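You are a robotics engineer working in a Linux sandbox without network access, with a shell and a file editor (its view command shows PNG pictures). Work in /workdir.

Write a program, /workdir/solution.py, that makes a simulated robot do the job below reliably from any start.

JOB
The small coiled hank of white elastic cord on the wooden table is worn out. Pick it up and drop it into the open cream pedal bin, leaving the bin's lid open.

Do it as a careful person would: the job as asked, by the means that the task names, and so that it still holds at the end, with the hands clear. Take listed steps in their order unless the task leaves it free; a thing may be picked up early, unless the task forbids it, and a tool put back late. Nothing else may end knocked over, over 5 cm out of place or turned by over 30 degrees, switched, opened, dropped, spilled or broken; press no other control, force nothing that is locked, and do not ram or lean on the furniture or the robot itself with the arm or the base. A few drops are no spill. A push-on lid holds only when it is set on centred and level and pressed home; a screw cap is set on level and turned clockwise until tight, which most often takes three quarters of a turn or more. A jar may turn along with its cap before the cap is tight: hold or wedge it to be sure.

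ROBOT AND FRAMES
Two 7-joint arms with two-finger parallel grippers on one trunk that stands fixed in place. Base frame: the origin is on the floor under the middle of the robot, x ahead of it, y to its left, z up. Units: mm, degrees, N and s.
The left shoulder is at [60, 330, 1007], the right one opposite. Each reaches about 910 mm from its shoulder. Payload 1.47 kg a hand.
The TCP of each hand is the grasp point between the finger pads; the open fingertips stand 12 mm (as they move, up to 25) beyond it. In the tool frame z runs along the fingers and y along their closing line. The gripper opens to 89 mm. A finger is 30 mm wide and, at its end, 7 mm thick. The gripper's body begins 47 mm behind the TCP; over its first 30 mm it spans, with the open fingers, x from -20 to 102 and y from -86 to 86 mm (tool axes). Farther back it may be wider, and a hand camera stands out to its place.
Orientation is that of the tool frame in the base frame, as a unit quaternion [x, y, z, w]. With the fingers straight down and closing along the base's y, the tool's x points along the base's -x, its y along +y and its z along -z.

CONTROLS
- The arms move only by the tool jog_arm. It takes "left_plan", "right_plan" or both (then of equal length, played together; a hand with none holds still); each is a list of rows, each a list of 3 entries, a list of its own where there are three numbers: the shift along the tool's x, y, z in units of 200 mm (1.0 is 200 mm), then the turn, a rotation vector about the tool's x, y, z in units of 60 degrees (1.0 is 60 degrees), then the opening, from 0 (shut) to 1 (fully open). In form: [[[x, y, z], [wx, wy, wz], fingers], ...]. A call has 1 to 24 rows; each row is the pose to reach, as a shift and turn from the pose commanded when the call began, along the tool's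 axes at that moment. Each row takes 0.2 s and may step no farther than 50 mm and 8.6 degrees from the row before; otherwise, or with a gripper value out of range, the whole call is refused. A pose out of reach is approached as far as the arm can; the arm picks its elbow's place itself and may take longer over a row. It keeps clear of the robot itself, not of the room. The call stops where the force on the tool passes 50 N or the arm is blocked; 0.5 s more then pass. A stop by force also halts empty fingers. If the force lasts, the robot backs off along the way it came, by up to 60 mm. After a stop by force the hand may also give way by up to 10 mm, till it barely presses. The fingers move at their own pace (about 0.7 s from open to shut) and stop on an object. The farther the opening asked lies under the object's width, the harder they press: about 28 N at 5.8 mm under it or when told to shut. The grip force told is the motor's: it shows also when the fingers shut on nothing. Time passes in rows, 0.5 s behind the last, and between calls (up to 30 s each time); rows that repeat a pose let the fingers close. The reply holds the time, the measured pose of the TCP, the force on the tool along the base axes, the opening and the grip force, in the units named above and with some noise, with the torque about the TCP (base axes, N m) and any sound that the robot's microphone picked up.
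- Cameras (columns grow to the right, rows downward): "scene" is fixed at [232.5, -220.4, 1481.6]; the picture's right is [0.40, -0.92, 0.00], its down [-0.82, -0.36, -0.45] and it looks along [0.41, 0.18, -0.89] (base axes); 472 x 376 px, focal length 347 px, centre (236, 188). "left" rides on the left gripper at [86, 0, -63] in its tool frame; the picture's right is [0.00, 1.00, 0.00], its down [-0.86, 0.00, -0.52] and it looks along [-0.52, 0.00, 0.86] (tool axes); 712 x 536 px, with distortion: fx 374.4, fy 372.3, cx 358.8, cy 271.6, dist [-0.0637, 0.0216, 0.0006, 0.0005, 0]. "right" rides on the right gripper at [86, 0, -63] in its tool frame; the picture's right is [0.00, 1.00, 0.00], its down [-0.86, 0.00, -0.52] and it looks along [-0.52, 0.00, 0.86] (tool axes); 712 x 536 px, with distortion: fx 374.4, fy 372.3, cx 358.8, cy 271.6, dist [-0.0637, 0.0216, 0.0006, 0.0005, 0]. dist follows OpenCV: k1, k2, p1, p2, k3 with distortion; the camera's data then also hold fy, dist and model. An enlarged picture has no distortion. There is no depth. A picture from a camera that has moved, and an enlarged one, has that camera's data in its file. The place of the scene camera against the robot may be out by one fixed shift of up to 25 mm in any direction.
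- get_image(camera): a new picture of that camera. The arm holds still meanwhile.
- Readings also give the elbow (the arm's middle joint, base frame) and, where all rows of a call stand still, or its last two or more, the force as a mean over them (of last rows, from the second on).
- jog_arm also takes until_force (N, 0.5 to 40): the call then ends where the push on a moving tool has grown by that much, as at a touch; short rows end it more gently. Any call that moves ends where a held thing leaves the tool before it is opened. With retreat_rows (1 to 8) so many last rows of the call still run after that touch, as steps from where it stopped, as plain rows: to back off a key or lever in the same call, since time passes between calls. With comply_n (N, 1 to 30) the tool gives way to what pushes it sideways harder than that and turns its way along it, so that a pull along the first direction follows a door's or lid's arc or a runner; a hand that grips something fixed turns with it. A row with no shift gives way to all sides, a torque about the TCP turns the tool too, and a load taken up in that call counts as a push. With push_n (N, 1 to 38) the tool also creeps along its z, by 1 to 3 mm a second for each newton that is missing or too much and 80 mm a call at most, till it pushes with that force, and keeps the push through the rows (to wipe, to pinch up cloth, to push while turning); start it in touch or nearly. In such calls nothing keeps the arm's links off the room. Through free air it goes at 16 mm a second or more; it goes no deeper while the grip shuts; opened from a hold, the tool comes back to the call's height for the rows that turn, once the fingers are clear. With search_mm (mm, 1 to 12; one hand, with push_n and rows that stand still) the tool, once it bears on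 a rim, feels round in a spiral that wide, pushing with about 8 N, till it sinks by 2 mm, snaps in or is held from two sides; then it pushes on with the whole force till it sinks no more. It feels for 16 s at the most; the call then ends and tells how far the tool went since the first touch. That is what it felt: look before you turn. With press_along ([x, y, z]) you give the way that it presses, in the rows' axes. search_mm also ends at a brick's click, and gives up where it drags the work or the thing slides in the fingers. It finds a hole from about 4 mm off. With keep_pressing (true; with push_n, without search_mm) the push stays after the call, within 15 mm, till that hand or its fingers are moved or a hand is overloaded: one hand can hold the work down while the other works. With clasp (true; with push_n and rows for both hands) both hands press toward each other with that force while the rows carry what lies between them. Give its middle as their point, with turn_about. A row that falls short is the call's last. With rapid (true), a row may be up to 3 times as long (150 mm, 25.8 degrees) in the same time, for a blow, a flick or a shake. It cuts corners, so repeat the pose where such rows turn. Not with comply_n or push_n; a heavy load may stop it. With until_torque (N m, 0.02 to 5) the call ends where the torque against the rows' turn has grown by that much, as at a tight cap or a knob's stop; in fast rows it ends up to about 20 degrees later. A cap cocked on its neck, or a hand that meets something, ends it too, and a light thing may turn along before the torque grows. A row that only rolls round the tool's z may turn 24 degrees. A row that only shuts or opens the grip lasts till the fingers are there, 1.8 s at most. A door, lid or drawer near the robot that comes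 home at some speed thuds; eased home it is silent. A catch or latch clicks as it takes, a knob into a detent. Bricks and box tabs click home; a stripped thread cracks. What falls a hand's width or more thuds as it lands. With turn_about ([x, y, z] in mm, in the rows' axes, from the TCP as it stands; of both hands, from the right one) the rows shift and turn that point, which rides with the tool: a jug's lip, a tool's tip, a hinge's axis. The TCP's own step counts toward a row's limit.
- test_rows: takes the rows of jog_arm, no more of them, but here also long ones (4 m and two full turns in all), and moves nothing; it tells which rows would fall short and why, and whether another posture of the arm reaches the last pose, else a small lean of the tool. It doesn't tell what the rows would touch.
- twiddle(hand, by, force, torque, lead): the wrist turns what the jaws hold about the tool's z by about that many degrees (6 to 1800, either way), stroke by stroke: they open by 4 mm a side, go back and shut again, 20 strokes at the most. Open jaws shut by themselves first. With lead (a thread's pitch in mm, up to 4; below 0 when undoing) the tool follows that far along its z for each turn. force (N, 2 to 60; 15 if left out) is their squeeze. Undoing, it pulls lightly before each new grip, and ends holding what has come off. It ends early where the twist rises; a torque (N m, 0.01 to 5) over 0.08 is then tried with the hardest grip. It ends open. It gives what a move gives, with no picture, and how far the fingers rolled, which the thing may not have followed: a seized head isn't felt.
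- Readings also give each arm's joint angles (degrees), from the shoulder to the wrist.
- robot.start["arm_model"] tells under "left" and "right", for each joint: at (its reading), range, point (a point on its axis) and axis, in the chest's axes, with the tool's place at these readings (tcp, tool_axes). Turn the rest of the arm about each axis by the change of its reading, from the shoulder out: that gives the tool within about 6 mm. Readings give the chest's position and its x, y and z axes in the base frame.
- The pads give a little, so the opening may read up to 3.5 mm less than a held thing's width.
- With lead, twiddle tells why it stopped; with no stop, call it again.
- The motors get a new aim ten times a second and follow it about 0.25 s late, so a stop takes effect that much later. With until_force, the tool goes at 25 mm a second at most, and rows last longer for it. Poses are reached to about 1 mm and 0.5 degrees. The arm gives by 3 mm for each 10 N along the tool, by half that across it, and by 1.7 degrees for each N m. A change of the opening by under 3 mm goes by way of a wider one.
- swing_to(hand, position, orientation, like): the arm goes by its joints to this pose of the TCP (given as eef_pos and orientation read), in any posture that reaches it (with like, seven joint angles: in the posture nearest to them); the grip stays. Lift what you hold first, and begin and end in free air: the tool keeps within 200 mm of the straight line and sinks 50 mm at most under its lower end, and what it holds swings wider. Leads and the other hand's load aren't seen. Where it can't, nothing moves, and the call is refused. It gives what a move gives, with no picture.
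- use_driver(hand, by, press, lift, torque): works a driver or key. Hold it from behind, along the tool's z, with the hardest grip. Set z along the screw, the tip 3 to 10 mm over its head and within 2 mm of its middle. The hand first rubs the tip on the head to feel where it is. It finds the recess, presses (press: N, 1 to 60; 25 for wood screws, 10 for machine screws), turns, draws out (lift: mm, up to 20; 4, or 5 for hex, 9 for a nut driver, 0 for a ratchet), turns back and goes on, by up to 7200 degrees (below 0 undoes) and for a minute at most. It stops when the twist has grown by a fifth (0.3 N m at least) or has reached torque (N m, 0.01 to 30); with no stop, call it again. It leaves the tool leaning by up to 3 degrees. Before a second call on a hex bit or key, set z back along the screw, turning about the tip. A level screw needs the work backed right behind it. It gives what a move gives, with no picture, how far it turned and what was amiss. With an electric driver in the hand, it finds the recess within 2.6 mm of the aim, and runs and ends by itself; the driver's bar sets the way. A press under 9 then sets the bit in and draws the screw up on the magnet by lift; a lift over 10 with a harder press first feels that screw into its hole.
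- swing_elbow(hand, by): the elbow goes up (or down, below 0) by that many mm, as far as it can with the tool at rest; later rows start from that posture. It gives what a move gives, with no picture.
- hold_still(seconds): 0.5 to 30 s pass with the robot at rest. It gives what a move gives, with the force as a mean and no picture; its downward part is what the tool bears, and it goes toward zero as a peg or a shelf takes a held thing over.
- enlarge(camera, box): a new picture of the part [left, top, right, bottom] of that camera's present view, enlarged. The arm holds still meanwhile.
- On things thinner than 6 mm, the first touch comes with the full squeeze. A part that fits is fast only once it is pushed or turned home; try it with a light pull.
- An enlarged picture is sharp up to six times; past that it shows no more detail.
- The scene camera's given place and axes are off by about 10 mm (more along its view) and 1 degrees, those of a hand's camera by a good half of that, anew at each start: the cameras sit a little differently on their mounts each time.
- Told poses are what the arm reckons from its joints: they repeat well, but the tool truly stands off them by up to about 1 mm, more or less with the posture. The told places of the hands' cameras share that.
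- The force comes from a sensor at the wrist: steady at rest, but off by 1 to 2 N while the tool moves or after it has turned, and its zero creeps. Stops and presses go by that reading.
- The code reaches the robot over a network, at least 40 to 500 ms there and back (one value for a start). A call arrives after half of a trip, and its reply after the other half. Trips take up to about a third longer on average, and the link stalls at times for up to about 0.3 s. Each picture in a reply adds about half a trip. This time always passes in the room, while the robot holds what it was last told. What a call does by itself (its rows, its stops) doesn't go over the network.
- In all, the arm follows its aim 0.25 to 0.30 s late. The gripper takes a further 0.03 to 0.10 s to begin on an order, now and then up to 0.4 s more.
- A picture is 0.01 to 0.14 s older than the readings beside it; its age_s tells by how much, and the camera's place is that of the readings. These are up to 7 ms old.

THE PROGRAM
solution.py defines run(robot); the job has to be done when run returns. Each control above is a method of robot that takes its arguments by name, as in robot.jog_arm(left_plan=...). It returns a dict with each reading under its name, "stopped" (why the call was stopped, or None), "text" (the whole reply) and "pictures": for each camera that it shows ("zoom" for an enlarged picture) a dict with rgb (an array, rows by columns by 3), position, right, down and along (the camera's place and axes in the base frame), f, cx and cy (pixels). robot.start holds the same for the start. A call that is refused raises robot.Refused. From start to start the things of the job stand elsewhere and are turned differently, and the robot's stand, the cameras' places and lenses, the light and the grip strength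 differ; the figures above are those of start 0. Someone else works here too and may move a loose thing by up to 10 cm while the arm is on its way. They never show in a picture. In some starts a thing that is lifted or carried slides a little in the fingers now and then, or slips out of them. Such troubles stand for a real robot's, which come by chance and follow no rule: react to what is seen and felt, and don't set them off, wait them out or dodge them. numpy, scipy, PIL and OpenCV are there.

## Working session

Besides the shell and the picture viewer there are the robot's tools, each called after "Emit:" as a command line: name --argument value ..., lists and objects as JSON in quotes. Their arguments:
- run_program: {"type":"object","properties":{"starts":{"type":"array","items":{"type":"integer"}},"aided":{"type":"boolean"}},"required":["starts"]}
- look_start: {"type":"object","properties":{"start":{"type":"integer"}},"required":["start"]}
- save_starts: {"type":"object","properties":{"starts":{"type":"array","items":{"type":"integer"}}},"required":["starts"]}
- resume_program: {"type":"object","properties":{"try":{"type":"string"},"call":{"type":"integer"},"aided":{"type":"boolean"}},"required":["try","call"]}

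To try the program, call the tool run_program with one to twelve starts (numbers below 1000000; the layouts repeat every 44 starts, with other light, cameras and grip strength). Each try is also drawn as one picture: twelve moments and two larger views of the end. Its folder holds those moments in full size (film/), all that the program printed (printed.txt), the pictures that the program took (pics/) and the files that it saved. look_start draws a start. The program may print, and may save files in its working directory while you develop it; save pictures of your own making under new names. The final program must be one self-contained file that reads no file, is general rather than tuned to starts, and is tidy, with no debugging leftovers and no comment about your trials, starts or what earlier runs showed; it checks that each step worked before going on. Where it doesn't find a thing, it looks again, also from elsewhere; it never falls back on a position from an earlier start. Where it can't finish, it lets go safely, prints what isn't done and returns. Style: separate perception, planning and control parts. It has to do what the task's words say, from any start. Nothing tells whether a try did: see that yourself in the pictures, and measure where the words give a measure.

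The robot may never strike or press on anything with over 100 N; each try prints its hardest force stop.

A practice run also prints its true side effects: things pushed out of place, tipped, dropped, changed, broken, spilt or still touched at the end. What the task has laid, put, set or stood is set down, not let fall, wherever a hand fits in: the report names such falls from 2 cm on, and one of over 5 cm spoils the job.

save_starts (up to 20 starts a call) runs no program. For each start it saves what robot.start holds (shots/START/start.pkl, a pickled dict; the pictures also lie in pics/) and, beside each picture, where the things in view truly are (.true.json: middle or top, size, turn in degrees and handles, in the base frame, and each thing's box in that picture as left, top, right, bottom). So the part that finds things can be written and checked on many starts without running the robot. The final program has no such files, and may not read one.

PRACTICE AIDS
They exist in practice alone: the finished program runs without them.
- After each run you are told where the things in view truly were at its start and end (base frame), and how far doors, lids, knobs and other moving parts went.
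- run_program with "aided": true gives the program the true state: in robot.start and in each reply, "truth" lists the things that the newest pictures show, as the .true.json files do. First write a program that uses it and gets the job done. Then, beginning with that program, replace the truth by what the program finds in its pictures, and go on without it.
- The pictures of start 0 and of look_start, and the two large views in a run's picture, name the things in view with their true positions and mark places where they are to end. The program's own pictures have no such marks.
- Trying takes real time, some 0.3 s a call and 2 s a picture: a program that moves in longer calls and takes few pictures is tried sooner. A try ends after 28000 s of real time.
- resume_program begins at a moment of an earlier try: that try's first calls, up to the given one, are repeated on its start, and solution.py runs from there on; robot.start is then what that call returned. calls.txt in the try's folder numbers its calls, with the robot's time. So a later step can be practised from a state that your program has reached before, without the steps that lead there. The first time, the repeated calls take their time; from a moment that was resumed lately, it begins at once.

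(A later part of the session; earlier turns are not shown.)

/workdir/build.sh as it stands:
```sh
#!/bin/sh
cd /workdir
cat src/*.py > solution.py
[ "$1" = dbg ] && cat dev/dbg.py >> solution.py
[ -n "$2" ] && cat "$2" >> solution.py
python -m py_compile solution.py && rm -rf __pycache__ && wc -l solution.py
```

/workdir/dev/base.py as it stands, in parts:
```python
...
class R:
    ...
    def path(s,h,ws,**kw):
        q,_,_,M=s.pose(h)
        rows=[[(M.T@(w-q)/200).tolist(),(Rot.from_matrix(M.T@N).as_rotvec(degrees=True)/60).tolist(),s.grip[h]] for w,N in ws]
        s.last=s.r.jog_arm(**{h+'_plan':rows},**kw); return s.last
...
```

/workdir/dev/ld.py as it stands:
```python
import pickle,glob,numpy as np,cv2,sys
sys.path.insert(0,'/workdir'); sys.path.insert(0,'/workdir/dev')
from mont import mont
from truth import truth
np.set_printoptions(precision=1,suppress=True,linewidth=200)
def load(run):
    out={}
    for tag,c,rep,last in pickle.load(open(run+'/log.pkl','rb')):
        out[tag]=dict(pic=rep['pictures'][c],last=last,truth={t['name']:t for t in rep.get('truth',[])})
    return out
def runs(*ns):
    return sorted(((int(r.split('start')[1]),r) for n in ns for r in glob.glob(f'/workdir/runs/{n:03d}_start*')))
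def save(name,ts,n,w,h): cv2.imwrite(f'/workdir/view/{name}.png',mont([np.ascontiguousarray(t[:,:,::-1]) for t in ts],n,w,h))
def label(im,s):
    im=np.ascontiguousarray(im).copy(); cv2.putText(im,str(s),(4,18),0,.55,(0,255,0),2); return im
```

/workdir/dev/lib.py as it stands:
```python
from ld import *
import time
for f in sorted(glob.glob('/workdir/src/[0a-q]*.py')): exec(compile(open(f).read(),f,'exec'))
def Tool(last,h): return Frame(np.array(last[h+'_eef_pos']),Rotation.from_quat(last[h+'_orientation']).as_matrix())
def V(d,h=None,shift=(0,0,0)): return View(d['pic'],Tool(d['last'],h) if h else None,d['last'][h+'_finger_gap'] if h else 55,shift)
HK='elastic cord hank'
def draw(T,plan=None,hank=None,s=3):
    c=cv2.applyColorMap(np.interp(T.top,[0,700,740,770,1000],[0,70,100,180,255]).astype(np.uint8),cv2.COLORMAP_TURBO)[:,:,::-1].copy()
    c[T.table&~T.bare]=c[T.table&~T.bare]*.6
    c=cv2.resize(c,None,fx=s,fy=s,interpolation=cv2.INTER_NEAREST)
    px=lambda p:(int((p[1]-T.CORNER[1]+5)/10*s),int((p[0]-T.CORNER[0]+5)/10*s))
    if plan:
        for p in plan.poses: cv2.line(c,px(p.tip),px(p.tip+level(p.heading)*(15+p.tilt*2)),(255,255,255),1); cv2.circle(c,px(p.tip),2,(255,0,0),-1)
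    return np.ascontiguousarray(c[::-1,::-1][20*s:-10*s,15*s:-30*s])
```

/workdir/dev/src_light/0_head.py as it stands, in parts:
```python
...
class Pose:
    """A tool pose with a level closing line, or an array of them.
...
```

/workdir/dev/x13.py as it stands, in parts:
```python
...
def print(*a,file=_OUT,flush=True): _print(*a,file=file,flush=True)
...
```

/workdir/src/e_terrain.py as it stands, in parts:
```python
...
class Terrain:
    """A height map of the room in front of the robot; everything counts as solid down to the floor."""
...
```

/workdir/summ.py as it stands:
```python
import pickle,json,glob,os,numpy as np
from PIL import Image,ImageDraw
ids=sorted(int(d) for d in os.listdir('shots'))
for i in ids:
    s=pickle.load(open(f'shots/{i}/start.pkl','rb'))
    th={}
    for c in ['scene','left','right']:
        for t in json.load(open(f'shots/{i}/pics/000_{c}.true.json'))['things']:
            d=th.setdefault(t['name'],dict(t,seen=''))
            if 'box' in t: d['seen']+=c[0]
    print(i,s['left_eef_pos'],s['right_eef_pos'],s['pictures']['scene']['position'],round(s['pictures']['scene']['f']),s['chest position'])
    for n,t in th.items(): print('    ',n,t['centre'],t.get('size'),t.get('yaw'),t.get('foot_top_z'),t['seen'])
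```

```bash
cd /workdir; for d in runs/060_start*; do echo "== $d"; cat $d/res.txt; grep -h -i "force on\|passed\|stopped" $d/trace.txt | grep -v "push on\|grown\|touch" | cut -c1-230 | head -5; done
```

```text
== runs/060_start11
home [660.  330.  750.3] 120.0
0 (1.2, 0.5, 0.7, 1) s1 g17.3/16.8 F 0 1 2 -0 -> 17.2/28 held 17.2  moved 4
1 (2.8, 0.5, 0.7, 'sym') s1 g15.7/15.6 F 0 1 2 3 -> 8.8/18 FLAT 6.4  6.0/27 6.0/27 6.0/27 6.0/27 t13 moved 3
2 (2.8, 0.5, 0.7, 1) s1 g15.7/15.6 F 1 2 3 3 -> 6.4/7 FLAT 6.4  6.4/16 6.4/16 6.4/16 6.4/17 t13 moved 6
3 (2, 0.5, 0.7, 1) s-1 g16.5/16.0 F 0 0 0 0 -> 6.4/28 FLAT 6.4  6.4/28 6.4/27 6.4/27 6.4/27 t14 moved 15
4 (2.8, 2, 0.7, 'sym') s-1 g15.7/15.2 F 2 4 5 4 -> 13.2/23 none 3.6  moved None
   far moved [ 0.7 -3.1]
5 (2, 0.5, 0.7, 'sym') s1 g16.5/16.8 F 0 -0 -0 -0 -> 6.4/8 FLAT 6.4  6.4/27 6.4/28 6.4/27 6.4/27 t14 moved None
   far moved [ 6.2 -2.7]
   far moved [ 0.3 -0.7]
   far moved [0.2 0.8]
   far moved [-0.2 -0.3]
   far moved [ 0.3 -0.2]
   far moved [-0.2 -0.3]
   far moved [-0.3  0.2]
   far moved [-0.2 -0.2]
   far moved [0.3 0.3]
   far moved [ 0.2 -0.2]
   far moved [0.2 0.3]
   far moved [-0.3 -0.7]
   far moved [0.3 0.7]
   far moved [-0.3 -0.2]
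   far moved [0.4 0.4]
   far moved [-0.3 -0.3]
    #42 t58.5 jog_arm left n24 [601.7, 324.7, 772.1] ask 55.0 gap 54.8 gf 0.0 F [0.3, 0.1, 0.2] el [ 250.  328. 1236.] stopped in row 19 (left hand): the force on the tool changed by as muc 
    #62 t81.1 jog_arm left n24 [606.2, 322.0, 775.4] ask 4.0 gap 17.2 gf 27.4 F [-0.2, -0.3, 0.2] el [ 251.  326. 1235.] stopped in row 13 (left hand): the force on the tool changed by as muc 
    #71 t94.6 jog_arm left n24 [605.9, 322.9, 772.3] ask 55.0 gap 54.8 gf 0.0 F [-0.2, 0.1, 1.0] el [ 253.  328. 1234.] stopped in row 19 (left hand): the force on the tool changed by as muc 
    #98 t130.0 jog_arm left n24 [659.5, 329.5, 785.1] ask 2.0 gap 6.0 gf 26.5 F [0.3, -0.2, 0.6] el [ 280.  332. 1208.] stopped in row 9 (left hand): the force on the tool changed by as much 
    #107 t144.8 jog_arm left n24 [658.8, 331.1, 772.3] ask 55.0 gap 54.8 gf 0.3 F [-0.1, 0.2, 0.8] el [ 284.  329. 1203.] stopped in row 19 (left hand): the force on the tool changed by as muc 
== runs/060_start15
home [560.  360.  745.9] 148.66068747318505
   far moved [-7.8  4. ]
1 (2.8, 2, 0.7, 1) s1 g15.7/16.1 F 0 2 4 3 -> 6.5/26 FLAT 6.5  6.5/14 0.7/0 LOST t7 moved 51
2 (2, 0.5, 0.7, 'sym') s-1 g16.5/16.3 F 0 0 1 2 -> 13.7/26 none 3.1  moved 3
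3 (1.2, 0.5, 0.7, 1) s-1 g17.3/17.5 F 0 2 2 2 -> 13.7/28 none 4.1  moved 9
4 (2.8, 0.5, 0.7, 1) s-1 g15.7/15.6 F 0 2 4 4 -> 0.0/17 none 4.1  moved 10
5 (2, 0.5, 0.7, 1) s-1 g16.5/16.8 F 0 -0 2 4 -> 2.9/0 none 4.1  moved 7
6 (2, 2, 0.7, 'sym') s-1 g16.5/16.3 F 2 4 6 8 -> 4.1/7 none 2.9  moved 3
7 (1.2, 2, 0.7, 'sym') s-1 g17.3/17.3 F 1 3 5 6 -> 6.7/6 FLAT 6.7  1.9/0 LOST t5 moved 46
8 (1.2, 2, 0.7, 1) s1 g17.3/17.5 F -0 0 2 1 -> 17.5/28 held 17.5  moved 6
9 (2.8, 2, 0.7, 'sym') s1 g15.7/16.1 F 1 2 4 4 -> 6.5/8 FLAT 6.5  6.5/28 6.5/27 6.5/27 6.5/27 t15 moved 10
10 (1.2, 0.5, 0.7, 'sym') s1 g17.3/16.8 F 0 2 3 4 -> 9.1/18 FLAT 6.5  6.5/27 6.5/27 1.9/0 LOST t11 moved 83
   far moved [-37.6 -22.1]
12 (2.8, 0.5, 0.7, 'sym') s-1 g15.7/16.1 F 0 1 2 4 -> 4.8/4 none 4.3  moved 1
13 (2, 2, 0.7, 1) s-1 g16.5/16.3 F 0 1 3 3 -> 12.5/19 FLAT 5.3  1.9/0 LOST t5 moved 35
      #42 t62.5 jog_arm left n24 [449.8, 269.1, 772.0] ask 55.0 gap 54.7 gf 0.5 F [0.0, 0.1, 0.5] el [ 152.  309. 1289.] stopped in row 17 (left hand): the force on the tool changed by as muc 
      #66 t99.0 jog_arm left n24 [560.7, 360.2, 775.0] ask 22.9 gap 25.2 gf 6.6 F [0.1, 0.1, 0.1] el [ 225.  319. 1255.] stopped in row 16 (left hand): the force on the tool changed by as muc 
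    #80 t123.0 jog_arm left n24 [557.5, 359.5, 771.8] ask 55.0 gap 54.7 gf 0.0 F [0.0, 0.4, 0.6] el [ 222.  361. 1255.] stopped in row 19 (left hand): the force on the tool changed by as muc 
  #105 t155.4 jog_arm left n2 [539.7, 325.0, 804.7] ask 2.0 gap 0.7 gf 0.1 F [0.1, -0.2, -0.2] el [ 192.  347. 1273.] stopped in row 1 (left hand): the held thing left the tool; the comman 
    #117 t175.1 jog_arm left n24 [517.7, 336.2, 772.0] ask 55.0 gap 54.7 gf 0.3 F [-0.3, 0.4, 0.7] el [ 197.  361. 1269.] stopped in row 19 (left hand): the force on the tool changed by as muc 
== runs/060_start21
home [640.  230.  746.3] 70.71067811865476
   far moved [-3.1  4.1]
1 (2.8, 0.5, 0.7, 1) s1 g15.7/15.2 F 1 2 4 5 -> 8.7/20 FLAT 6.5  1.9/0 LOST t5 moved None
   far moved [-83.6 -39.3]
   far moved [-31.5 -76.1]
   far moved [-7.2  1.7]
4 (2.8, 2, 0.7, 'sym') s-1 g15.7/16.0 F 0 0 2 3 -> 14.8/21 none 3.4  moved 2
5 (2, 0.5, 0.7, 'sym') s-1 g16.5/16.3 F -0 -0 -0 1 -> 14.4/28 held 13.7  moved 15
6 (2, 2, 0.7, 'sym') s-1 g16.5/16.0 F 1 2 3 5 -> 16.0/23 none 3.0  moved 1
7 (2.8, 2, 0.7, 1) s-1 g15.7/16.0 F 1 2 3 3 -> 12.9/28 FLAT 4.6  4.6/15 4.6/15 4.6/15 4.6/15 t14 moved 13
8 (1.2, 2, 0.7, 'sym') s1 g17.3/17.1 F 0 -0 1 2 -> 6.5/8 FLAT 6.5  6.5/27 1.5/0 LOST t7 moved 82
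   far moved [-3.5  1.1]
10 (2.8, 0.5, 0.7, 'sym') s-1 g15.7/15.6 F 2 3 3 5 -> 0.0/12 none 4.2  moved 5
11 (2, 0.5, 0.7, 1) s-1 g16.5/16.0 F 2 4 4 5 -> 12.9/28 none 4.2  moved 9
12 (1.2, 0.5, 0.7, 'sym') s-1 g17.3/17.1 F 2 3 3 4 -> 13.3/25 FLAT 4.6  4.6/26 1.9/0 LOST t7 moved 107
   far moved [-3.5 -1.5]
14 (1.2, 2, 0.7, 1) s-1 g17.3/17.1 F 2 3 4 5 -> 13.7/28 FLAT 4.9  4.6/15 4.2/15 1.9/0 LOST t11 moved 108
   far moved [-5.8  0.9]
16 (2, 2, 0.7, 1) s1 g16.5/16.7 F 0 1 1 2 -> 6.5/26 FLAT 6.5  6.5/27 2.3/0 LOST t8 moved 81
   far moved [-1.5  3.3]
18 (1.2, 0.5, 0.7, 1) s-1 g17.3/17.5 F 0 1 1 2 -> 11.0/20 none 3.4  moved 11
      #42 t59.6 jog_arm left n24 [738.6, 347.5, 771.1] ask 55.0 gap 54.7 gf 0.0 F [0.1, 0.0, 0.5] el [ 331.  323. 1130.] stopped in row 19 (left hand): the force on the tool changed by as muc 
      #66 t94.3 jog_arm left n24 [640.8, 230.5, 774.4] ask 22.9 gap 25.5 gf 7.4 F [0.0, -0.2, 0.5] el [ 272.  282. 1210.] stopped in row 17 (left hand): the force on the tool changed by as muc 
    #80 t120.6 jog_arm left n24 [638.4, 233.1, 771.2] ask 55.0 gap 55.1 gf 0.0 F [0.1, 0.0, 0.3] el [ 275.  298. 1210.] stopped in row 18 (left hand): the force on the tool changed by as muc 
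  #101 t145.8 jog_arm left n12 [619.9, 195.2, 803.1] ask 2.0 gap 1.9 gf 0.0 F [0.0, 0.0, -0.1] el [ 254.  289. 1229.] stopped in row 12 (left hand): the held thing left the tool; the comma 
      #121 t176.4 jog_arm left n24 [557.4, 192.9, 775.0] ask 55.0 gap 55.1 gf 0.0 F [-0.3, -0.1, 0.3] el [ 248.  273. 1230.] stopped in row 20 (left hand): the force on the tool changed by as muc 
== runs/060_start23
home [640.  270.  748.8] 120.0
   far moved [-3.6  4.5]
halt the left hand can't get clear
      #42 t71.6 jog_arm left n24 [538.2, 265.3, 771.8] ask 55.0 gap 55.2 gf 0.2 F [-0.1, 0.1, 0.8] el [ 209.  288. 1261.] stopped in row 19 (left hand): the force on the tool changed by as muc 
      #66 t111.4 jog_arm left n24 [639.8, 270.3, 774.8] ask 22.5 gap 25.2 gf 6.4 F [0.1, 0.0, 0.3] el [ 271.  284. 1212.] stopped in row 17 (left hand): the force on the tool changed by as muc 
  #76 t131.1 jog_arm left n7 [629.6, 267.1, 866.2] ask 55.0 gap 54.9 gf 0.0 F [-4.1, -0.8, 2.9] el [ 212.  318. 1263.] stopped in row 7 (left hand): the force on the tool passed its limit a ['stops so far: 1, the hardest at 56 N']
  #79 t135.6 jog_arm left n2 [626.1, 265.4, 850.9] ask 55.0 gap 54.9 gf 0.0 F [-11.6, 0.3, -1.3] el [ 211.  317. 1263.] stopped in row 2 (left hand): the force on the tool passed its limit a ['stops so far: 2, the hardest at 72 N'
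    #80 t137.0 jog_arm left n24 [626.1, 265.8, 851.1] ask 55.0 gap 54.9 gf 0.0 F [-5.0, 0.1, 1.8] el [ 210.  317. 1264.] stopped in row 2 (left hand): the force on the tool changed by as much ['stops so far: 2, the hardest at 72 N
== runs/060_start26
home [560.  540.  749.1] 125.29964086141668
   far moved [0.8 3.3]
1 (2.8, 2, 0.7, 'sym') s1 g15.7/16.0 F 2 4 5 7 -> 0.0/9 none 4.2  moved 6
2 (1.2, 0.5, 0.7, 'sym') s1 g17.3/17.5 F -0 0 1 -0 -> 9.1/20 FLAT 6.5  1.5/0 LOST t4 moved 70
3 (2, 2, 0.7, 'sym') s-1 g20.1/20.5 F 0 0 2 3 -> 3.0/0 none 3.0  moved 5
4 (2.8, 0.5, 0.7, 1) s-1 g15.7/15.6 F 0 0 1 2 -> 3.4/0 none 4.2  moved 2
5 (1.2, 0.5, 0.7, 1) s-1 g17.3/17.1 F 0 -0 0 2 -> 0.0/5 none 4.2  moved 9
   far moved [-0.9  1.9]
7 (1.2, 2, 0.7, 'sym') s-1 g17.3/17.1 F 1 2 2 4 -> 1.9/6 none 3.0  moved 3
8 (2.8, 0.5, 0.7, 'sym') s-1 g15.7/15.6 F 0 0 1 4 -> 0.0/15 none 4.2  moved 3
9 (1.2, 2, 0.7, 1) s-1 g17.3/17.5 F 0 0 0 1 -> 3.4/0 none 4.2  moved 13
10 (2.8, 2, 0.7, 1) s-1 g15.7/16.0 F 0 1 2 3 -> 0.0/18 none 4.2  moved 9
11 (2, 2, 0.7, 1) s-1 g16.5/16.0 F -0 2 2 3 -> 0.0/22 none 4.2  moved 12
12 (2, 0.5, 0.7, 1) s-1 g16.5/16.3 F 0 2 2 4 -> 1.9/0 none 4.2  moved 8
13 (2, 0.5, 0.7, 'sym') s-1 g16.5/16.3 F -0 -1 0 1 -> 3.4/0 none 4.2  moved 2
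      #44 t65.5 jog_arm left n24 [597.7, 296.5, 772.3] ask 55.0 gap 54.7 gf 0.1 F [0.0, 0.3, 0.6] el [ 248.  327. 1238.] stopped in row 19 (left hand): the force on the tool changed by as muc 
      #68 t101.4 jog_arm left n24 [560.5, 540.3, 775.5] ask 23.0 gap 25.5 gf 10.2 F [-0.1, 0.0, 0.6] el [ 237.  397. 1237.] stopped in row 17 (left hand): the force on the tool changed by as muc 
    #82 t127.2 jog_arm left n24 [556.4, 538.8, 772.2] ask 55.0 gap 54.7 gf 0.0 F [0.3, 0.4, 0.6] el [ 232.  405. 1238.] stopped in row 19 (left hand): the force on the tool changed by as muc 
  #97 t145.6 jog_arm left n1 [556.5, 538.7, 799.5] ask 4.0 gap 4.2 gf 0.1 F [0.5, 0.2, 0.6] el [ 220.  400. 1248.] stopped in row 1 (left hand): the held thing left the tool; the comman 
    #109 t163.1 jog_arm left n24 [554.2, 534.6, 772.3] ask 55.0 gap 54.3 gf 0.0 F [-0.1, -0.1, 0.6] el [ 228.  409. 1240.] stopped in row 19 (left hand): the force on the tool changed by as muc 
== runs/060_start3
home [390.  500.  746.2] 141.4213562373095
   far moved [-58.2   8.4]
   far moved [ 6.6 45.8]
2 (2.8, 2, 0.7, 'sym') s1 g15.7/16.1 F 0 2 2 3 -> 9.7/18 FLAT 7.1  6.9/26 2.3/0 LOST t6 moved 24
3 (1.2, 0.5, 0.7, 1) s1 g17.3/17.2 F -0 -0 1 -0 -> 6.4/5 FLAT 6.4  2.1/0 LOST t4 moved 85
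   far moved [-1.4 -0.4]
5 (1.2, 2, 0.7, 1) s-1 g17.3/17.2 F 0 2 4 6 -> 14.5/29 FLAT 4.4  4.4/26 4.4/26 4.4/25 4.4/26 t13 moved 13
6 (2, 2, 0.7, 1) s1 g16.5/16.3 F 3 3 4 4 -> 18.9/29 held 18.9  moved 9
7 (2, 2, 0.7, 'sym') s1 g16.5/16.1 F 0 2 3 4 -> 7.6/10 FLAT 5.5  3.2/0 LOST t4 moved 44
8 (2, 0.5, 0.7, 1) s-1 g16.5/16.3 F -0 -0 -0 1 -> 6.9/10 none 3.2  moved 7
9 (2.8, 0.5, 0.7, 1) s-1 g15.7/16.1 F 0 0 0 2 -> 14.7/28 none 3.7  moved 8
10 (2.8, 2, 0.7, 1) s-1 g15.7/15.6 F -0 2 5 5 -> 3.9/0 none 3.9  moved 6
11 (2, 0.5, 0.7, 'sym') s-1 g16.5/16.1 F -0 0 2 4 -> 3.7/0 none 3.9  moved 2
12 (1.2, 0.5, 0.7, 'sym') s-1 g17.3/17.2 F -0 0 0 0 -> 14.7/20 none 4.8  moved 0
13 (2.8, 0.5, 0.7, 'sym') s-1 g15.7/15.6 F -0 2 4 7 -> 5.3/5 none 3.9  moved 2
14 (1.2, 2, 0.7, 'sym') s-1 g17.3/17.7 F 0 0 1 2 -> 13.6/25 none 3.2  moved 4
      #42 t60.4 jog_arm left n24 [464.2, 634.6, 772.2] ask 55.0 gap 54.7 gf 0.0 F [-0.2, -0.4, 1.0] el [ 184.  446. 1252.] stopped in row 19 (left hand): the force on the tool changed by as muc 
      #58 t87.4 jog_arm left n24 [404.3, 644.7, 773.2] ask 55.0 gap 54.7 gf 0.1 F [-0.1, 0.4, 0.4] el [ 154.  441. 1267.] stopped in row 18 (left hand): the force on the tool changed by as muc 
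  #79 t114.0 jog_arm left n4 [391.7, 498.3, 816.4] ask 22.4 gap 22.1 gf 0.0 F [-0.2, 0.3, 0.2] el [ 101.  346. 1301.] stopped in row 4 (left hand): the held thing left the tool; the comman 
    #80 t114.7 jog_arm left n2 [391.7, 498.4, 816.5] ask 22.4 gap 22.1 gf 0.1 F [-0.2, 0.4, 0.2] el [ 101.  346. 1301.] stopped in row 1 (left hand): the held thing left the tool; the comman 
    #94 t138.7 jog_arm left n24 [397.6, 546.7, 772.3] ask 55.0 gap 55.2 gf 0.3 F [0.0, 0.0, 0.5] el [ 142.  386. 1288.] stopped in row 19 (left hand): the force on the tool changed by as muc 
```

```bash
cd /workdir && sed -n '/#64 /,$p' runs/060_start23/trace.txt | cut -c1-210 | head -50; for s in 3 26; do echo == $s; grep -n -B3 "passed its limit" runs/060_start$s/trace.txt | cut -c1-200; done
```

```text
    #64 t105.5 jog_arm left n2 [538.1, 264.0, 821.5] ask 22.5 gap 25.2 gf 6.9 F [-0.3, 0.1, -0.3] el [ 182.  297. 1276.]  
  follow(left, [Pose([538.3 264.1 796. ] -54 0)]) -> True
  holds(left) -> True
pick_up -> True
  #65 t107.0 jog_arm left n3 [639.7, 269.8, 818.7] ask 22.5 gap 25.2 gf 6.7 F [-0.1, 0.2, -0.1] el [ 255.  287. 1228.]  
follow(left, [Pose([640.  270.  793.7] -54 0)]) -> True
set_down(left) ...
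  holds(left) -> True
      #66 t111.4 jog_arm left n24 [639.8, 270.3, 774.8] ask 22.5 gap 25.2 gf 6.4 F [0.1, 0.0, 0.3] el [ 271.  284. 1212.] stopped in row 17 (left hand): the force on the tool changed by as muc 
    follow(left, [Pose([640.  270.  724.7] -54 0)]) -> False
  touch_down(left) -> 749.5
  #67 t113.3 jog_arm left n3 [639.9, 270.3, 774.8] ask 55.0 gap 54.9 gf 0.0 F [0.2, 0.0, 0.0] el [ 271.  284. 1212.]  
    #68 t115.2 jog_arm left n1 [639.1, 270.4, 818.5] ask 55.0 gap 54.9 gf 0.1 F [0.1, 0.1, -0.2] el [ 253.  288. 1230.]  
  follow(left, [Pose([640.  270.  793.7] -54 0)]) -> True
set_down -> None
look_for_hank() ...
  survey(left, [640.  270.  749.6]) ...
    plan_travel(left, Pose([640.  270.  793.7] -54 0), Pose([ 590.3  275.1 1075. ] -6 30)) -> [8: ..Pose([ 590.3  275.1 1075. ] -6 30)]
      #69 t117.7 jog_arm left n8 [575.9, 276.4, 1094.8] ask 55.0 gap 54.9 gf 0.1 F [0.7, 0.2, -0.1] el [  41.  346. 1304.]  
    follow(left, [8: ..Pose([ 590.3  275.1 1075. ] -6 30)]) -> True
    #70 t119.9 swing_to left n0 [580.3, 306.5, 1097.0] ask 0.0 gap 54.9 gf 0.0 F [-0.1, 0.0, -0.1] el [  42.  331. 1304.]  
    #71 t122.0 hold_still left n0 [580.2, 306.4, 1097.0] ask 0.0 gap 54.9 gf 0.0 F [-0.1, -0.1, -0.1] el [  42.  331. 1304.]  
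    #72 get_image {'camera': 'left'} 
      #73 t124.1 jog_arm left n2 [574.9, 246.3, 1096.7] ask 55.0 gap 54.9 gf 0.0 F [0.1, 0.1, 0.1] el [  43.  327. 1304.]  
    follow(left, [Pose([ 587.2  245.3 1075. ] -6 30)]) -> True
    #74 t126.2 hold_still left n0 [574.9, 246.5, 1096.6] ask 0.0 gap 54.9 gf 0.0 F [0.1, -0.1, -0.1] el [  43.  327. 1304.]  
    #75 get_image {'camera': 'left'} 
  survey -> [, arr(233780, 3)]
  find_hank([640.  270.  749.6], 400) -> Hank([636.8 274.5 749.6] yaw -30 side 1 sc 0.82)
  find_hank([636.8 274.5 753.6], 60) -> Hank([636.4 274.5 753.6] yaw -30 side 1 sc 0.83)
look_for_hank -> Hank([636.4 274.5 753.6] yaw -30 side 1 sc 0.83)
plan_travel(left, Pose([ 587.5  245.  1074.6] -6 30), Pose([636.6 273.5 795.1] 11 0)) -> None
  #76 t131.1 jog_arm left n7 [629.6, 267.1, 866.2] ask 55.0 gap 54.9 gf 0.0 F [-4.1, -0.8, 2.9] el [ 212.  318. 1263.] stopped in row 7 (left hand): the force on the tool passed its limit a ['stops so far: 1, t
follow(left, [Pose([636.6 273.5 795.1] 11 0)]) -> False
#77 t133.2 hold_still left n0 [627.3, 267.0, 866.8] ask 0.0 gap 54.9 gf 0.1 F [-3.4, -0.5, 2.5] el [ 212.  318. 1263.]  ['stops so far: 1, the hardest at 56 N']
#78 get_image {'camera': 'left'} 
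find_hank([636.4 274.5 753.6], 40) -> Hank([637.2 272.2 753.6] yaw -30 side 1 sc 0.87)
  #79 t135.6 jog_arm left n2 [626.1, 265.4, 850.9] ask 55.0 gap 54.9 gf 0.0 F [-11.6, 0.3, -1.3] el [ 211.  317. 1263.] stopped in row 2 (left hand): the force on the tool passed its limit a ['stops so far: 2, 
follow(left, [Pose([637.4 271.2 795.1] 11 0)]) -> False
    #80 t137.0 jog_arm left n24 [626.1, 265.8, 851.1] ask 55.0 gap 54.9 gf 0.0 F [-5.0, 0.1, 1.8] el [ 210.  317. 1264.] stopped in row 2 (left hand): the force on the tool changed by as much ['stops so far: 2,
  follow(left, [Pose([630.8 265.8 756.9] 10 11)]) -> False
touch_down(left) -> 826.4
#81 t139.1 hold_still left n0 [626.1, 265.8, 851.2] ask 0.0 gap 54.9 gf 0.0 F [-4.9, 0.1, 1.7] el [ 210.  317. 1264.]  ['stops so far: 2, the hardest at 72 N']
#82 get_image {'camera': 'left'} 
find_hank([637.2 272.2 829.9], 40) -> None
  #83 t141.6 jog_arm left n2 [622.2, 265.2, 838.5] ask 55.0 gap 54.9 gf 0.1 F [-2.4, 0.7, 0.3] el [ 212.  317. 1262.] stopped in row 2 (left hand): the force on the tool passed its limit a ['stops so far: 3, th
follow(left, [Pose([637.4 271.2 795.1] 11 0)]) -> False
look_for_hank() ...
  survey(left, [636.4 274.5 749.6]) ...
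    plan_travel(left, Pose([627.2 265.5 813.6] 10 11), Pose([ 577.5  271.1 1075. ] -6 30)) -> [8: ..Pose([ 577.5  271.1 1075. ] -6 30)]
== 3
508-#303 t405.1 jog_arm left n2 [345.5, 496.7, 777.0] ask 16.5 gap 16.3 gf 0.0 F [0.2, -0.1, 0.5] el [  99.  343. 1302.]  
509-#304 enlarge {'camera': 'left', 'box': [261, 306, 453, 450]} 
510-#305 t406.3 jog_arm left n2 [346.0, 496.9, 776.9] ask 12.7 gap 16.1 gf 9.2 F [-1.9, -1.4, 3.0] el [ 100.  344. 1302.]  
511:#306 t407.1 jog_arm left n2 [347.1, 497.4, 779.6] ask 8.8 gap 9.2 gf 0.0 F [-0.3, -1.4, 4.5] el [  99.  342. 1302.] stopped in row 2 (left hand): the force on the tool passed its limit a ['stops s
--
639-#392 t507.8 jog_arm left n2 [367.7, 498.6, 778.3] ask 16.5 gap 16.1 gf 0.1 F [-0.3, -0.3, 2.6] el [ 108.  359. 1299.]  ['stops so far: 1, the hardest at 50 N']
640-#393 t508.8 jog_arm left n2 [368.0, 498.8, 777.9] ask 16.5 gap 16.1 gf 0.1 F [-0.4, -1.0, 4.7] el [ 109.  359. 1299.]  ['stops so far: 1, the hardest at 50 N']
641-#394 enlarge {'camera': 'left', 'box': [261, 306, 453, 450]} 
642:#395 t510.3 jog_arm left n3 [367.4, 499.5, 780.7] ask 4.0 gap 3.7 gf 0.1 F [-1.0, -0.7, 2.6] el [ 107.  356. 1300.] stopped in row 3 (left hand): the force on the tool passed its limit a ['stops s
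== 26
292-#180 t257.7 jog_arm left n2 [586.1, 604.8, 777.7] ask 12.1 gap 15.2 gf 13.0 F [0.3, -1.3, 4.4] el [ 261.  419. 1208.]  
293-#181 t258.9 jog_arm left n2 [586.1, 605.2, 778.3] ask 8.6 gap 14.8 gf 28.1 F [0.8, -2.2, 4.7] el [ 260.  420. 1208.]  
294-#182 t260.1 jog_arm left n2 [585.9, 605.6, 778.7] ask 5.0 gap 14.8 gf 28.0 F [0.4, -3.4, 4.7] el [ 260.  420. 1208.]  
295:#183 t261.2 jog_arm left n3 [585.9, 608.6, 781.4] ask 4.0 gap 3.4 gf 0.2 F [-0.6, 0.9, 2.0] el [ 259.  421. 1209.] stopped in row 2 (left hand): the force on the tool passed its limit a ['stops so
--
705-#450 t625.7 jog_arm left n2 [597.4, 565.7, 777.8] ask 16.5 gap 16.7 gf 0.1 F [0.2, -0.1, 0.3] el [ 275.  374. 1208.]  ['stops so far: 1, the hardest at 50 N']
706-#451 t626.9 jog_arm left n2 [597.5, 565.7, 777.4] ask 16.5 gap 16.7 gf 0.5 F [0.3, 0.0, 1.3] el [ 275.  374. 1208.]  ['stops so far: 1, the hardest at 50 N']
707-#452 enlarge {'camera': 'left', 'box': [269, 308, 461, 452]} 
708:#453 t628.2 jog_arm left n3 [597.0, 566.2, 780.6] ask 4.0 gap 3.4 gf 0.1 F [-0.5, 0.2, 2.3] el [ 274.  374. 1209.] stopped in row 1 (left hand): the force on the tool passed its limit a ['stops so
```

```bash
cd /workdir && python - <<'E'
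import sys; sys.path.insert(0,'dev')
from lib import *
ims=[]
for s in (15,21,3):
    sh=pickle.load(open(f'runs/060_start{s}/shots.pkl','rb'))
    for i,(t,r) in enumerate(sh):
        if ' up ' in t and i+1<len(sh) and sh[i+1][0].startswith('leg'):
            row=[label(r[:,100:256],t.replace(' up',''))]
            j=i+1
            while j<len(sh) and sh[j][0].startswith('leg'): row.append(label(sh[j][1][:,100:256],sh[j][0][4:])); j+=1
            row+=[np.zeros_like(row[0])]*(5-len(row)); ims+=row
save('legs',ims,15,104,180)
E
```

```text
(no output)
```

View /workdir/view/legs.png

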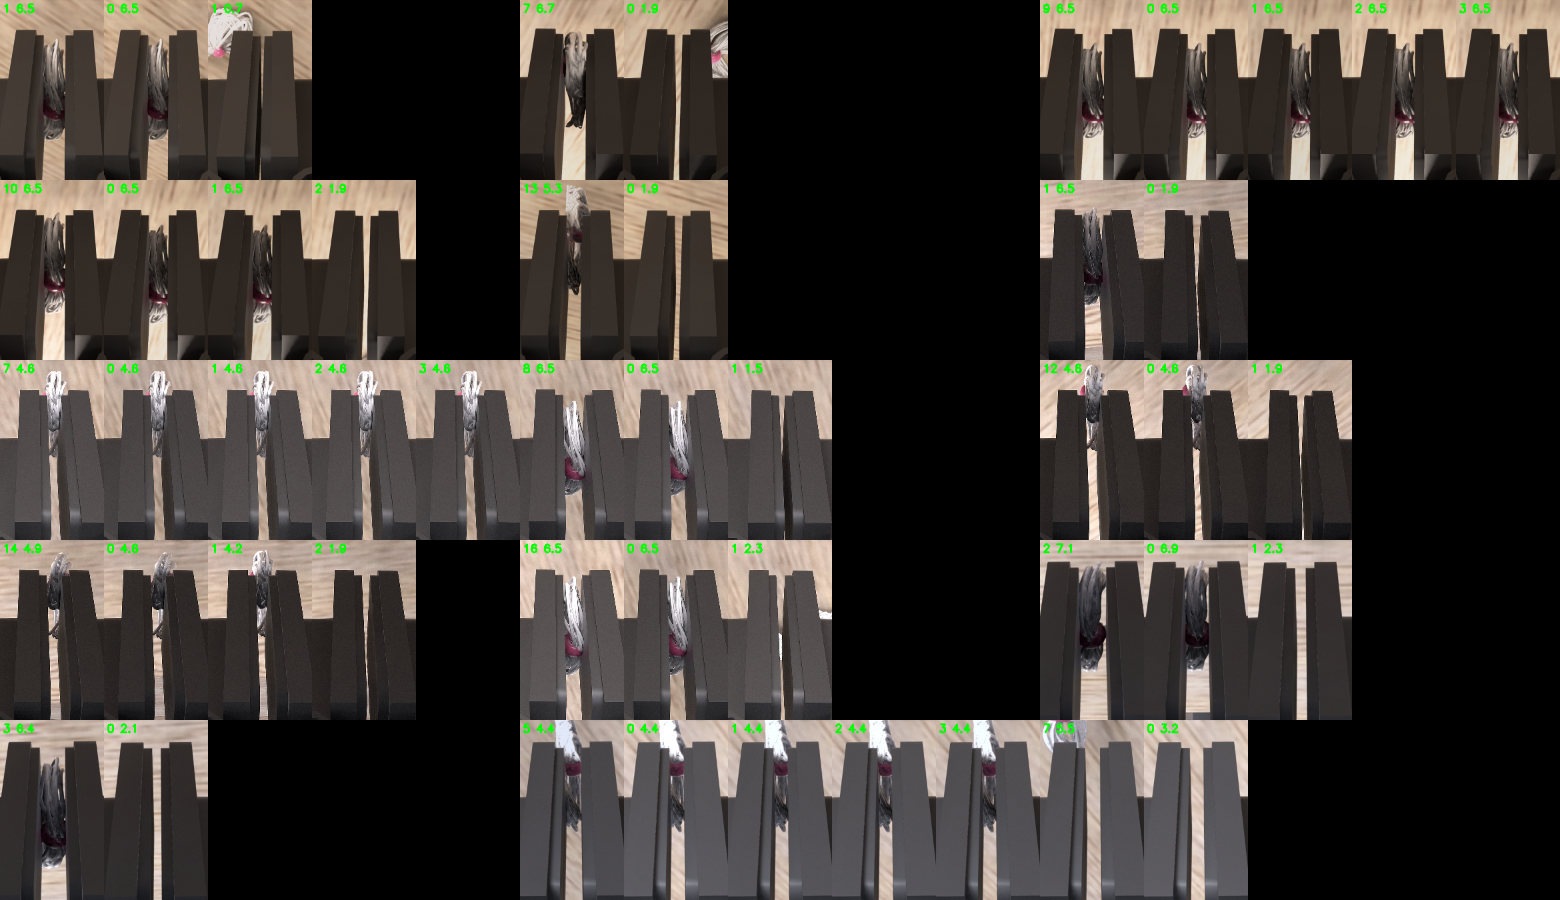

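```bash
cd /workdir
./build.sh; ls runs/058_start136; cat dev/summ.py; grep -rl "dropped" runs/05[5-8]* 2>/dev/null | head; python dev/summ.py 58 | cut -c1-260 | head -70
```

```text
1186 solution.py
calls.txt
film
film.png
log.pkl
pics
plans.pkl
printed.txt
solution.py
trace.txt
import re,sys,glob
for n in sys.argv[1:]:
  for r in sorted(glob.glob(f'/workdir/runs/{int(n):03d}_start*'),key=lambda r:int(r.split('start')[1])):
    L=open(r+'/trace.txt').read().split('\n'); o=[]; last=''
    for l in L:
        s=l.strip()
        if 'jog_arm' in s: last=re.search(r'gap (\S+) gf (\S+)',s).expand(r'\1/\2')
        if s.startswith('plan_job'):
            m=re.search(r'Plan\((\w)\w*>(\w)\w* cost (\S+) n \d+ Pose\(\[[^]]*\] (\S+) (\S+)\)\.\.Pose\(\[.*?([\d.]+) *\] (\S+) (\S+)\)',s)
            o.append(f'\n     '+','.join(x.split('.')[0] for x in re.search(r'Hank\(\[([^]]*)',s)[1].split())+f' {m[1]}{"" if m[2]=="N" else ">"+m[2]} c{m[3]} h{m[4]} t{m[5]} z{float(m[6]):.0f} t{m[8][:-1]}' if m else 'NOPLAN')
        for k,v in (('pick_up -> False','PICKFAIL'),('drop -> False','DROPFAIL'),('drop -> True','ok'),('bin_still_there -> False','BINMOVED'),('shows_in_bin -> False','notinbin')):
            if s.startswith(k): o.append(v)
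        if s.startswith(('band_shows','cord_has')): o.append(s[:4]+'+-'[s.endswith('False')])
        if s.startswith('pinch('): o.append(f'pinch {last}'+'!'*s.endswith('False'))
        if s.startswith('touch_down') and s.endswith('None'): o.append('NOTOUCH')
        if s.startswith('plan_travel') and s.endswith('None'): o.append('NOTRAVEL')
        if 'REFUSED' in s: o.append('REFUSED')
        if 'held thing left' in s: o.append('LEFT@'+re.search(r'\[[^]]*\]',s)[0])
        elif 'stopped' in s and 'force on the tool changed' not in s: o.append('STOP:'+s[s.index('stopped'):][:70])
        if s.startswith('follow') and s.endswith('False') and 'stopped' not in prev: o.append('SHORT')
        if re.match(r'find_hank.* 28\.5\]',s): o.append('('+s[-8:].strip(')')+')')
        if 'leant' in s: o.append('LEANT:'+s[s.index('leant')-20:][:60])
        prev=s
    print(r.split('/')[-1],f"surveys {sum('survey(' in l for l in L)}",' '.join(o))
058_start110 surveys 6 
     829,255,749 l>r c0.48 h48 t30 z791 t30 PICKFAIL 
     751,212,750 l>r c0.49 h60 t0 z792 t0 pinch 26.8/6.1 
     680,60,753 r c0.14 h30 t10 z380 t0 pinch 25.2/8.0 band+ ok
058_start116 surveys 6 
     781,122,749 l c0.37 h-60 t15 z380 t5 pinch 24.8/7.5 LEFT@[432.5, 80.0, 706.0] DROPFAIL band+
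058_start134 surveys 5 
     628,-39,751 r c0.14 h0 t0 z380 t0 PICKFAIL 
     687,29,750 r c0.10 h6 t5 z380 t0 pinch 25.7/6.2 band+ ok
058_start135 surveys 4 
     464,628,751 l c0.40 h-54 t0 z423 t0 pinch 24.9/8.4 band+ ok
058_start136 surveys 12 
     766,84,752 l c0.37 h-6 t10 z423 t15 pinch 25.5/7.5 LEFT@[634.6, -80.4, 806.4] DROPFAIL band- cord- notinbin
058_start137 surveys 6 
     819,251,753 l c0.24 h-24 t15 z380 t10 pinch 25.5/8.0 LEFT@[372.7, -224.7, 664.8] DROPFAIL band+
058_start138 surveys 27 
     718,150,752 l>r c0.58 h-84 t0 z794 t0 pinch 25.2/7.8 LEFT@[719.2, 148.0, 821.7] PICKFAIL 
     721,150,754 l>r c0.71 h-96 t10 z796 t10 pinch 25.2/6.4 
     694,61,753 r c0.13 h18 t10 z380 t0 pinch 25.2/6.6 LEFT@[790.4, -33.2, 818.7] DROPFAIL 
     800,-32,762 r>r c0.50 h-18 t30 z804 t30 pinch 24.1/6.9 LEFT@[798.5, -33.9, 835.9] PICKFAIL 
     801,-33,766 l>r c0.52 h-30 t30 z808 t30 pinch 24.4/7.0 LEFT@[689.8, 55.3, 830.5] 
     699,37,752 r c0.76 h96 t20 z380 t0 pinch 24.9/6.6 LEFT@[795.9, -42.0, 815.4] DROPFAIL 
     772,-12,754 r>r c0.65 h-30 t35 z796 t35 pinch 24.4/6.7 LEFT@[770.4, -11.6, 824.9] PICKFAIL 
     777,-13,752 r>r c0.52 h-18 t55 z794 t55 pinch 23.2/7.3 
     695,61,754 r c0.13 h18 t10 z380 t0 LEFT@[700.2, 62.4, 777.2] pinch 25.2/7.1 LEFT@[791.9, -44.7, 816.9] DROPFAIL 
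     770,-43,761 r c1.66 h78 t25 z380 t0 PICKFAIL 
     771,-45,761 r c0.56 h-18 t20 z380 t0 PICKFAIL 
     770,-46,761 r c0.60 h-6 t15 z380 t0 PICKFAIL 
     772,-43,759 r c2.69 h42 t15 z380 t0 PICKFAIL 
     771,-44,760 r c2.19 h90 t40 z380 t0 PICKFAIL 
     771,-44,758 r c1.30 h-30 t30 z380 t0 PICKFAIL 
     771,-44,760 r c1.46 h6 t15 z380 t0 PICKFAIL 
     771,-43,760 r c2.60 h30 t15 z380 t0 PICKFAIL 
     771,-44,761 r c2.71 h66 t25 z380 t0 PICKFAIL 
     772,-44,760 r c3.45 h-42 t35 z380 t0 PICKFAIL 
     772,-43,759 r c3.96 h18 t25 z380 t0 PICKFAIL
058_start139 surveys 4 
     785,115,749 l c0.40 h-24 t15 z380 t0 pinch 25.3/7.3 band+ ok
058_start140 surveys 5 
     736,210,753 l>r c0.66 h-12 t0 z794 t0 PICKFAIL 
     725,138,753 l c0.86 h-12 t0 z466 t35 pinch 26.0/8.0 band+ ok
058_start141 surveys 4 
     744,155,753 l c0.60 h-42 t0 z466 t25 pinch 25.3/7.9 band+ ok
058_start142 surveys 5 
     741,78,755 r c0.99 h66 t25 z380 t0 pinch 24.0/6.5 band+ ok
058_start143 surveys 5 
     599,324,753 l>r c0.44 h-18 t0 z795 t0 pinch 26.4/7.4 
     637,28,752 r c0.14 h30 t0 z380 t5 pinch 25.5/6.1 band+ ok
```

```bash
cd /workdir && for s in 116 136 137; do echo == $s; grep -A12 "^drop(" runs/058_start$s/trace.txt | grep "#" | cut -c1-150 | head -4; done; sed -n 1,40p dev/t40.py; python - <<'E'
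import sys; sys.path.insert(0,'dev')
from lib import *
ims=[]
for s,ks in ((116,[0]),(136,[0]),(137,[0]),(138,[2,5,9])):
    P=pickle.load(open(f'runs/058_start{s}/plans.pkl','rb'))
    for k in ks:
        p=P[k]; T=Terrain.__new__(Terrain); T.__dict__.update(p['terrain'])
        class Q: poses=[Pose(**q) for q in p['poses']]
        ims.append(label(draw(T,Q),f'{s} {k}'))
        print(s,k,p['bin']['centre'],[tuple(np.round(q.tip).astype(int)) for q in Q.poses][:14].__repr__().replace('np.int64',''))
save('t',ims,3,465,330)
E
```

```text
== 116
    #62 t94.2 jog_arm left n3 [689.0, 147.2, 814.6] ask 22.6 gap 24.8 gf 7.0 F [-0.1, 0.5, 0.3] el [ 292.  306. 1192.]  
    #63 t95.6 jog_arm left n4 [432.5, 80.0, 706.0] ask 22.6 gap 22.0 gf 0.0 F [-6.4, -0.2, -4.0] el [ 236.  275. 1241.] stopped in row 4 (left hand): 
    #64 t96.7 jog_arm left n2 [439.5, 79.9, 708.7] ask 22.6 gap 22.3 gf 0.0 F [0.0, 0.3, 0.1] el [ 236.  275. 1241.]  
  #65 t98.5 jog_arm left n3 [439.5, 79.9, 708.7] ask 55.0 gap 55.1 gf 0.1 F [-0.1, 0.4, 0.2] el [ 236.  275. 1241.]  
== 136
    #64 t98.4 jog_arm left n1 [765.5, 60.5, 819.3] ask 22.5 gap 25.5 gf 7.1 F [-0.4, 0.1, -0.3] el [ 329.  225. 1080.]  
    #65 t100.1 jog_arm left n5 [634.6, -80.4, 806.4] ask 22.5 gap 21.3 gf 0.5 F [0.9, -6.1, 10.8] el [ 263.  190. 1173.] stopped in row 4 (left hand):
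    #66 t101.3 jog_arm left n2 [625.5, -73.6, 780.7] ask 22.5 gap 22.0 gf 0.1 F [-0.5, 0.1, -0.1] el [ 265.  186. 1167.]  ['heard: thud']
  #67 t102.9 jog_arm left n3 [625.6, -73.6, 780.5] ask 55.0 gap 55.1 gf 0.0 F [-0.7, 0.0, -0.2] el [ 265.  186. 1167.]  
== 137
    #65 t101.6 jog_arm left n6 [676.3, 63.1, 819.3] ask 22.5 gap 25.5 gf 8.2 F [0.0, -0.1, -0.1] el [ 270.  229. 1192.]  
    #66 t103.5 jog_arm left n5 [372.7, -224.7, 664.8] ask 22.5 gap 22.0 gf 0.1 F [-0.4, -0.1, -0.1] el [ 167.   83. 1133.] stopped in row 5 (left hand
    #67 t104.6 jog_arm left n2 [373.2, -224.3, 664.5] ask 22.5 gap 22.0 gf 0.1 F [-0.1, 0.0, 0.1] el [ 167.   83. 1133.]  
  #68 t107.0 jog_arm left n3 [372.6, -225.2, 664.6] ask 55.0 gap 54.9 gf 0.1 F [-0.1, -0.1, 0.0] el [ 167.   82. 1133.]  
from lib import *
import sys
def terr(p):
    T=Terrain.__new__(Terrain); T.__dict__.update(p['terrain']); T.bin=Bin(**p['bin']); T._sphere_floors={}; return T
ims=[]
for st,r in runs(56,57):
    for k,p in enumerate(pickle.load(open(r+'/plans.pkl','rb'))[:1]):
        T=terr(p); h=Hank(**p['hank']); t=time.time(); pl=plan_job(h,T,p['args'][0],[],True)
        if not pl: print(st,'none'); continue
        D=T.depth_in(T.table); d=[int(D[T.index(q.tip)]) for q in pl.poses]
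        if pl.next_hand: print(st,f'relay {pl.hand}>{pl.next_hand} c{pl.cost:.2f} t{pl.poses[0].tilt:.0f} start {d[0]} min {min(d)} end {d[-1]} reach {span(pl.poses[-1].tip,SHOULDERS[pl.next_hand]):.0f} {time.time()-t:.1f}s')
        else: a,b=pl.crossing; print(st,f'drop {pl.hand} c{pl.cost:.2f} t{pl.poses[0].tilt:.0f} start {d[0]} min {min(d[:a+1])} halt {d[a]} dash n{b-a} z{pl.poses[b].tip[2]:.0f}->{pl.poses[-1].tip[2]:.0f} {time.time()-t:.1f}s')
        ims.append(label(draw(T,pl,s=3),st))
save('a',ims,6,300,215)
116 0 [378.  64. 345.] [((781), (122), (790)), ((751), (128), (790)), ((720), (134), (790)), ((690), (140), (790)), ((647), (130), (790)), ((605), (119), (790)), ((562), (109), (790)), ((531), (101), (765)), ((501), (94), (740)), ((470), (86), (715)), ((439), (79), (689)), ((409), (71), (664)), ((378), (64), (639)), ((378), (64), (596))]
136 0 [ 506. -192.  345.] [((766), (84), (794)), ((770), (60), (794)), ((738), (30), (794)), ((706), (-1), (794)), ((675), (-31), (794)), ((650), (-54), (772)), ((626), (-77), (750)), ((602), (-100), (728)), ((578), (-123), (705)), ((554), (-146), (683)), ((530), (-169), (661)), ((506), (-192), (639)), ((506), (-192), (596)), ((506), (-192), (553))]
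137 0 [ 374. -232.  345.] [((820), (251), (795)), ((796), (219), (795)), ((773), (188), (795)), ((750), (156), (795)), ((727), (124), (795)), ((703), (92), (795)), ((680), (60), (795)), ((648), (30), (795)), ((616), (-1), (795)), ((585), (-31), (795)), ((558), (-56), (775)), ((532), (-81), (756)), ((506), (-106), (736)), ((479), (-132), (717))]
138 2 [ 622. -284.  345.] [((694), (62), (795)), ((721), (39), (795)), ((747), (16), (795)), ((774), (-7), (795)), ((800), (-30), (795)), ((775), (-66), (795)), ((749), (-102), (795)), ((724), (-138), (795)), ((707), (-162), (769)), ((690), (-187), (743)), ((673), (-211), (717)), ((656), (-235), (691)), ((639), (-260), (665)), ((622), (-284), (639))]
138 5 [ 622. -284.  345.] [((699), (38), (794)), ((733), (15), (794)), ((766), (-7), (794)), ((766), (-7), (794)), ((800), (-30), (794)), ((775), (-66), (794)), ((749), (-102), (794)), ((724), (-138), (794)), ((707), (-162), (768)), ((690), (-187), (742)), ((673), (-211), (716)), ((656), (-235), (691)), ((639), (-260), (665)), ((622), (-284), (639))]
138 9 [ 622. -284.  345.] [((771), (-44), (803)), ((747), (-81), (803)), ((724), (-118), (803)), ((701), (-156), (803)), ((688), (-177), (776)), ((675), (-199), (748)), ((662), (-220), (721)), ((648), (-241), (694)), ((635), (-263), (666)), ((622), (-284), (639)), ((622), (-284), (596)), ((622), (-284), (553)), ((622), (-284), (510)), ((622), (-284), (466))]
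```

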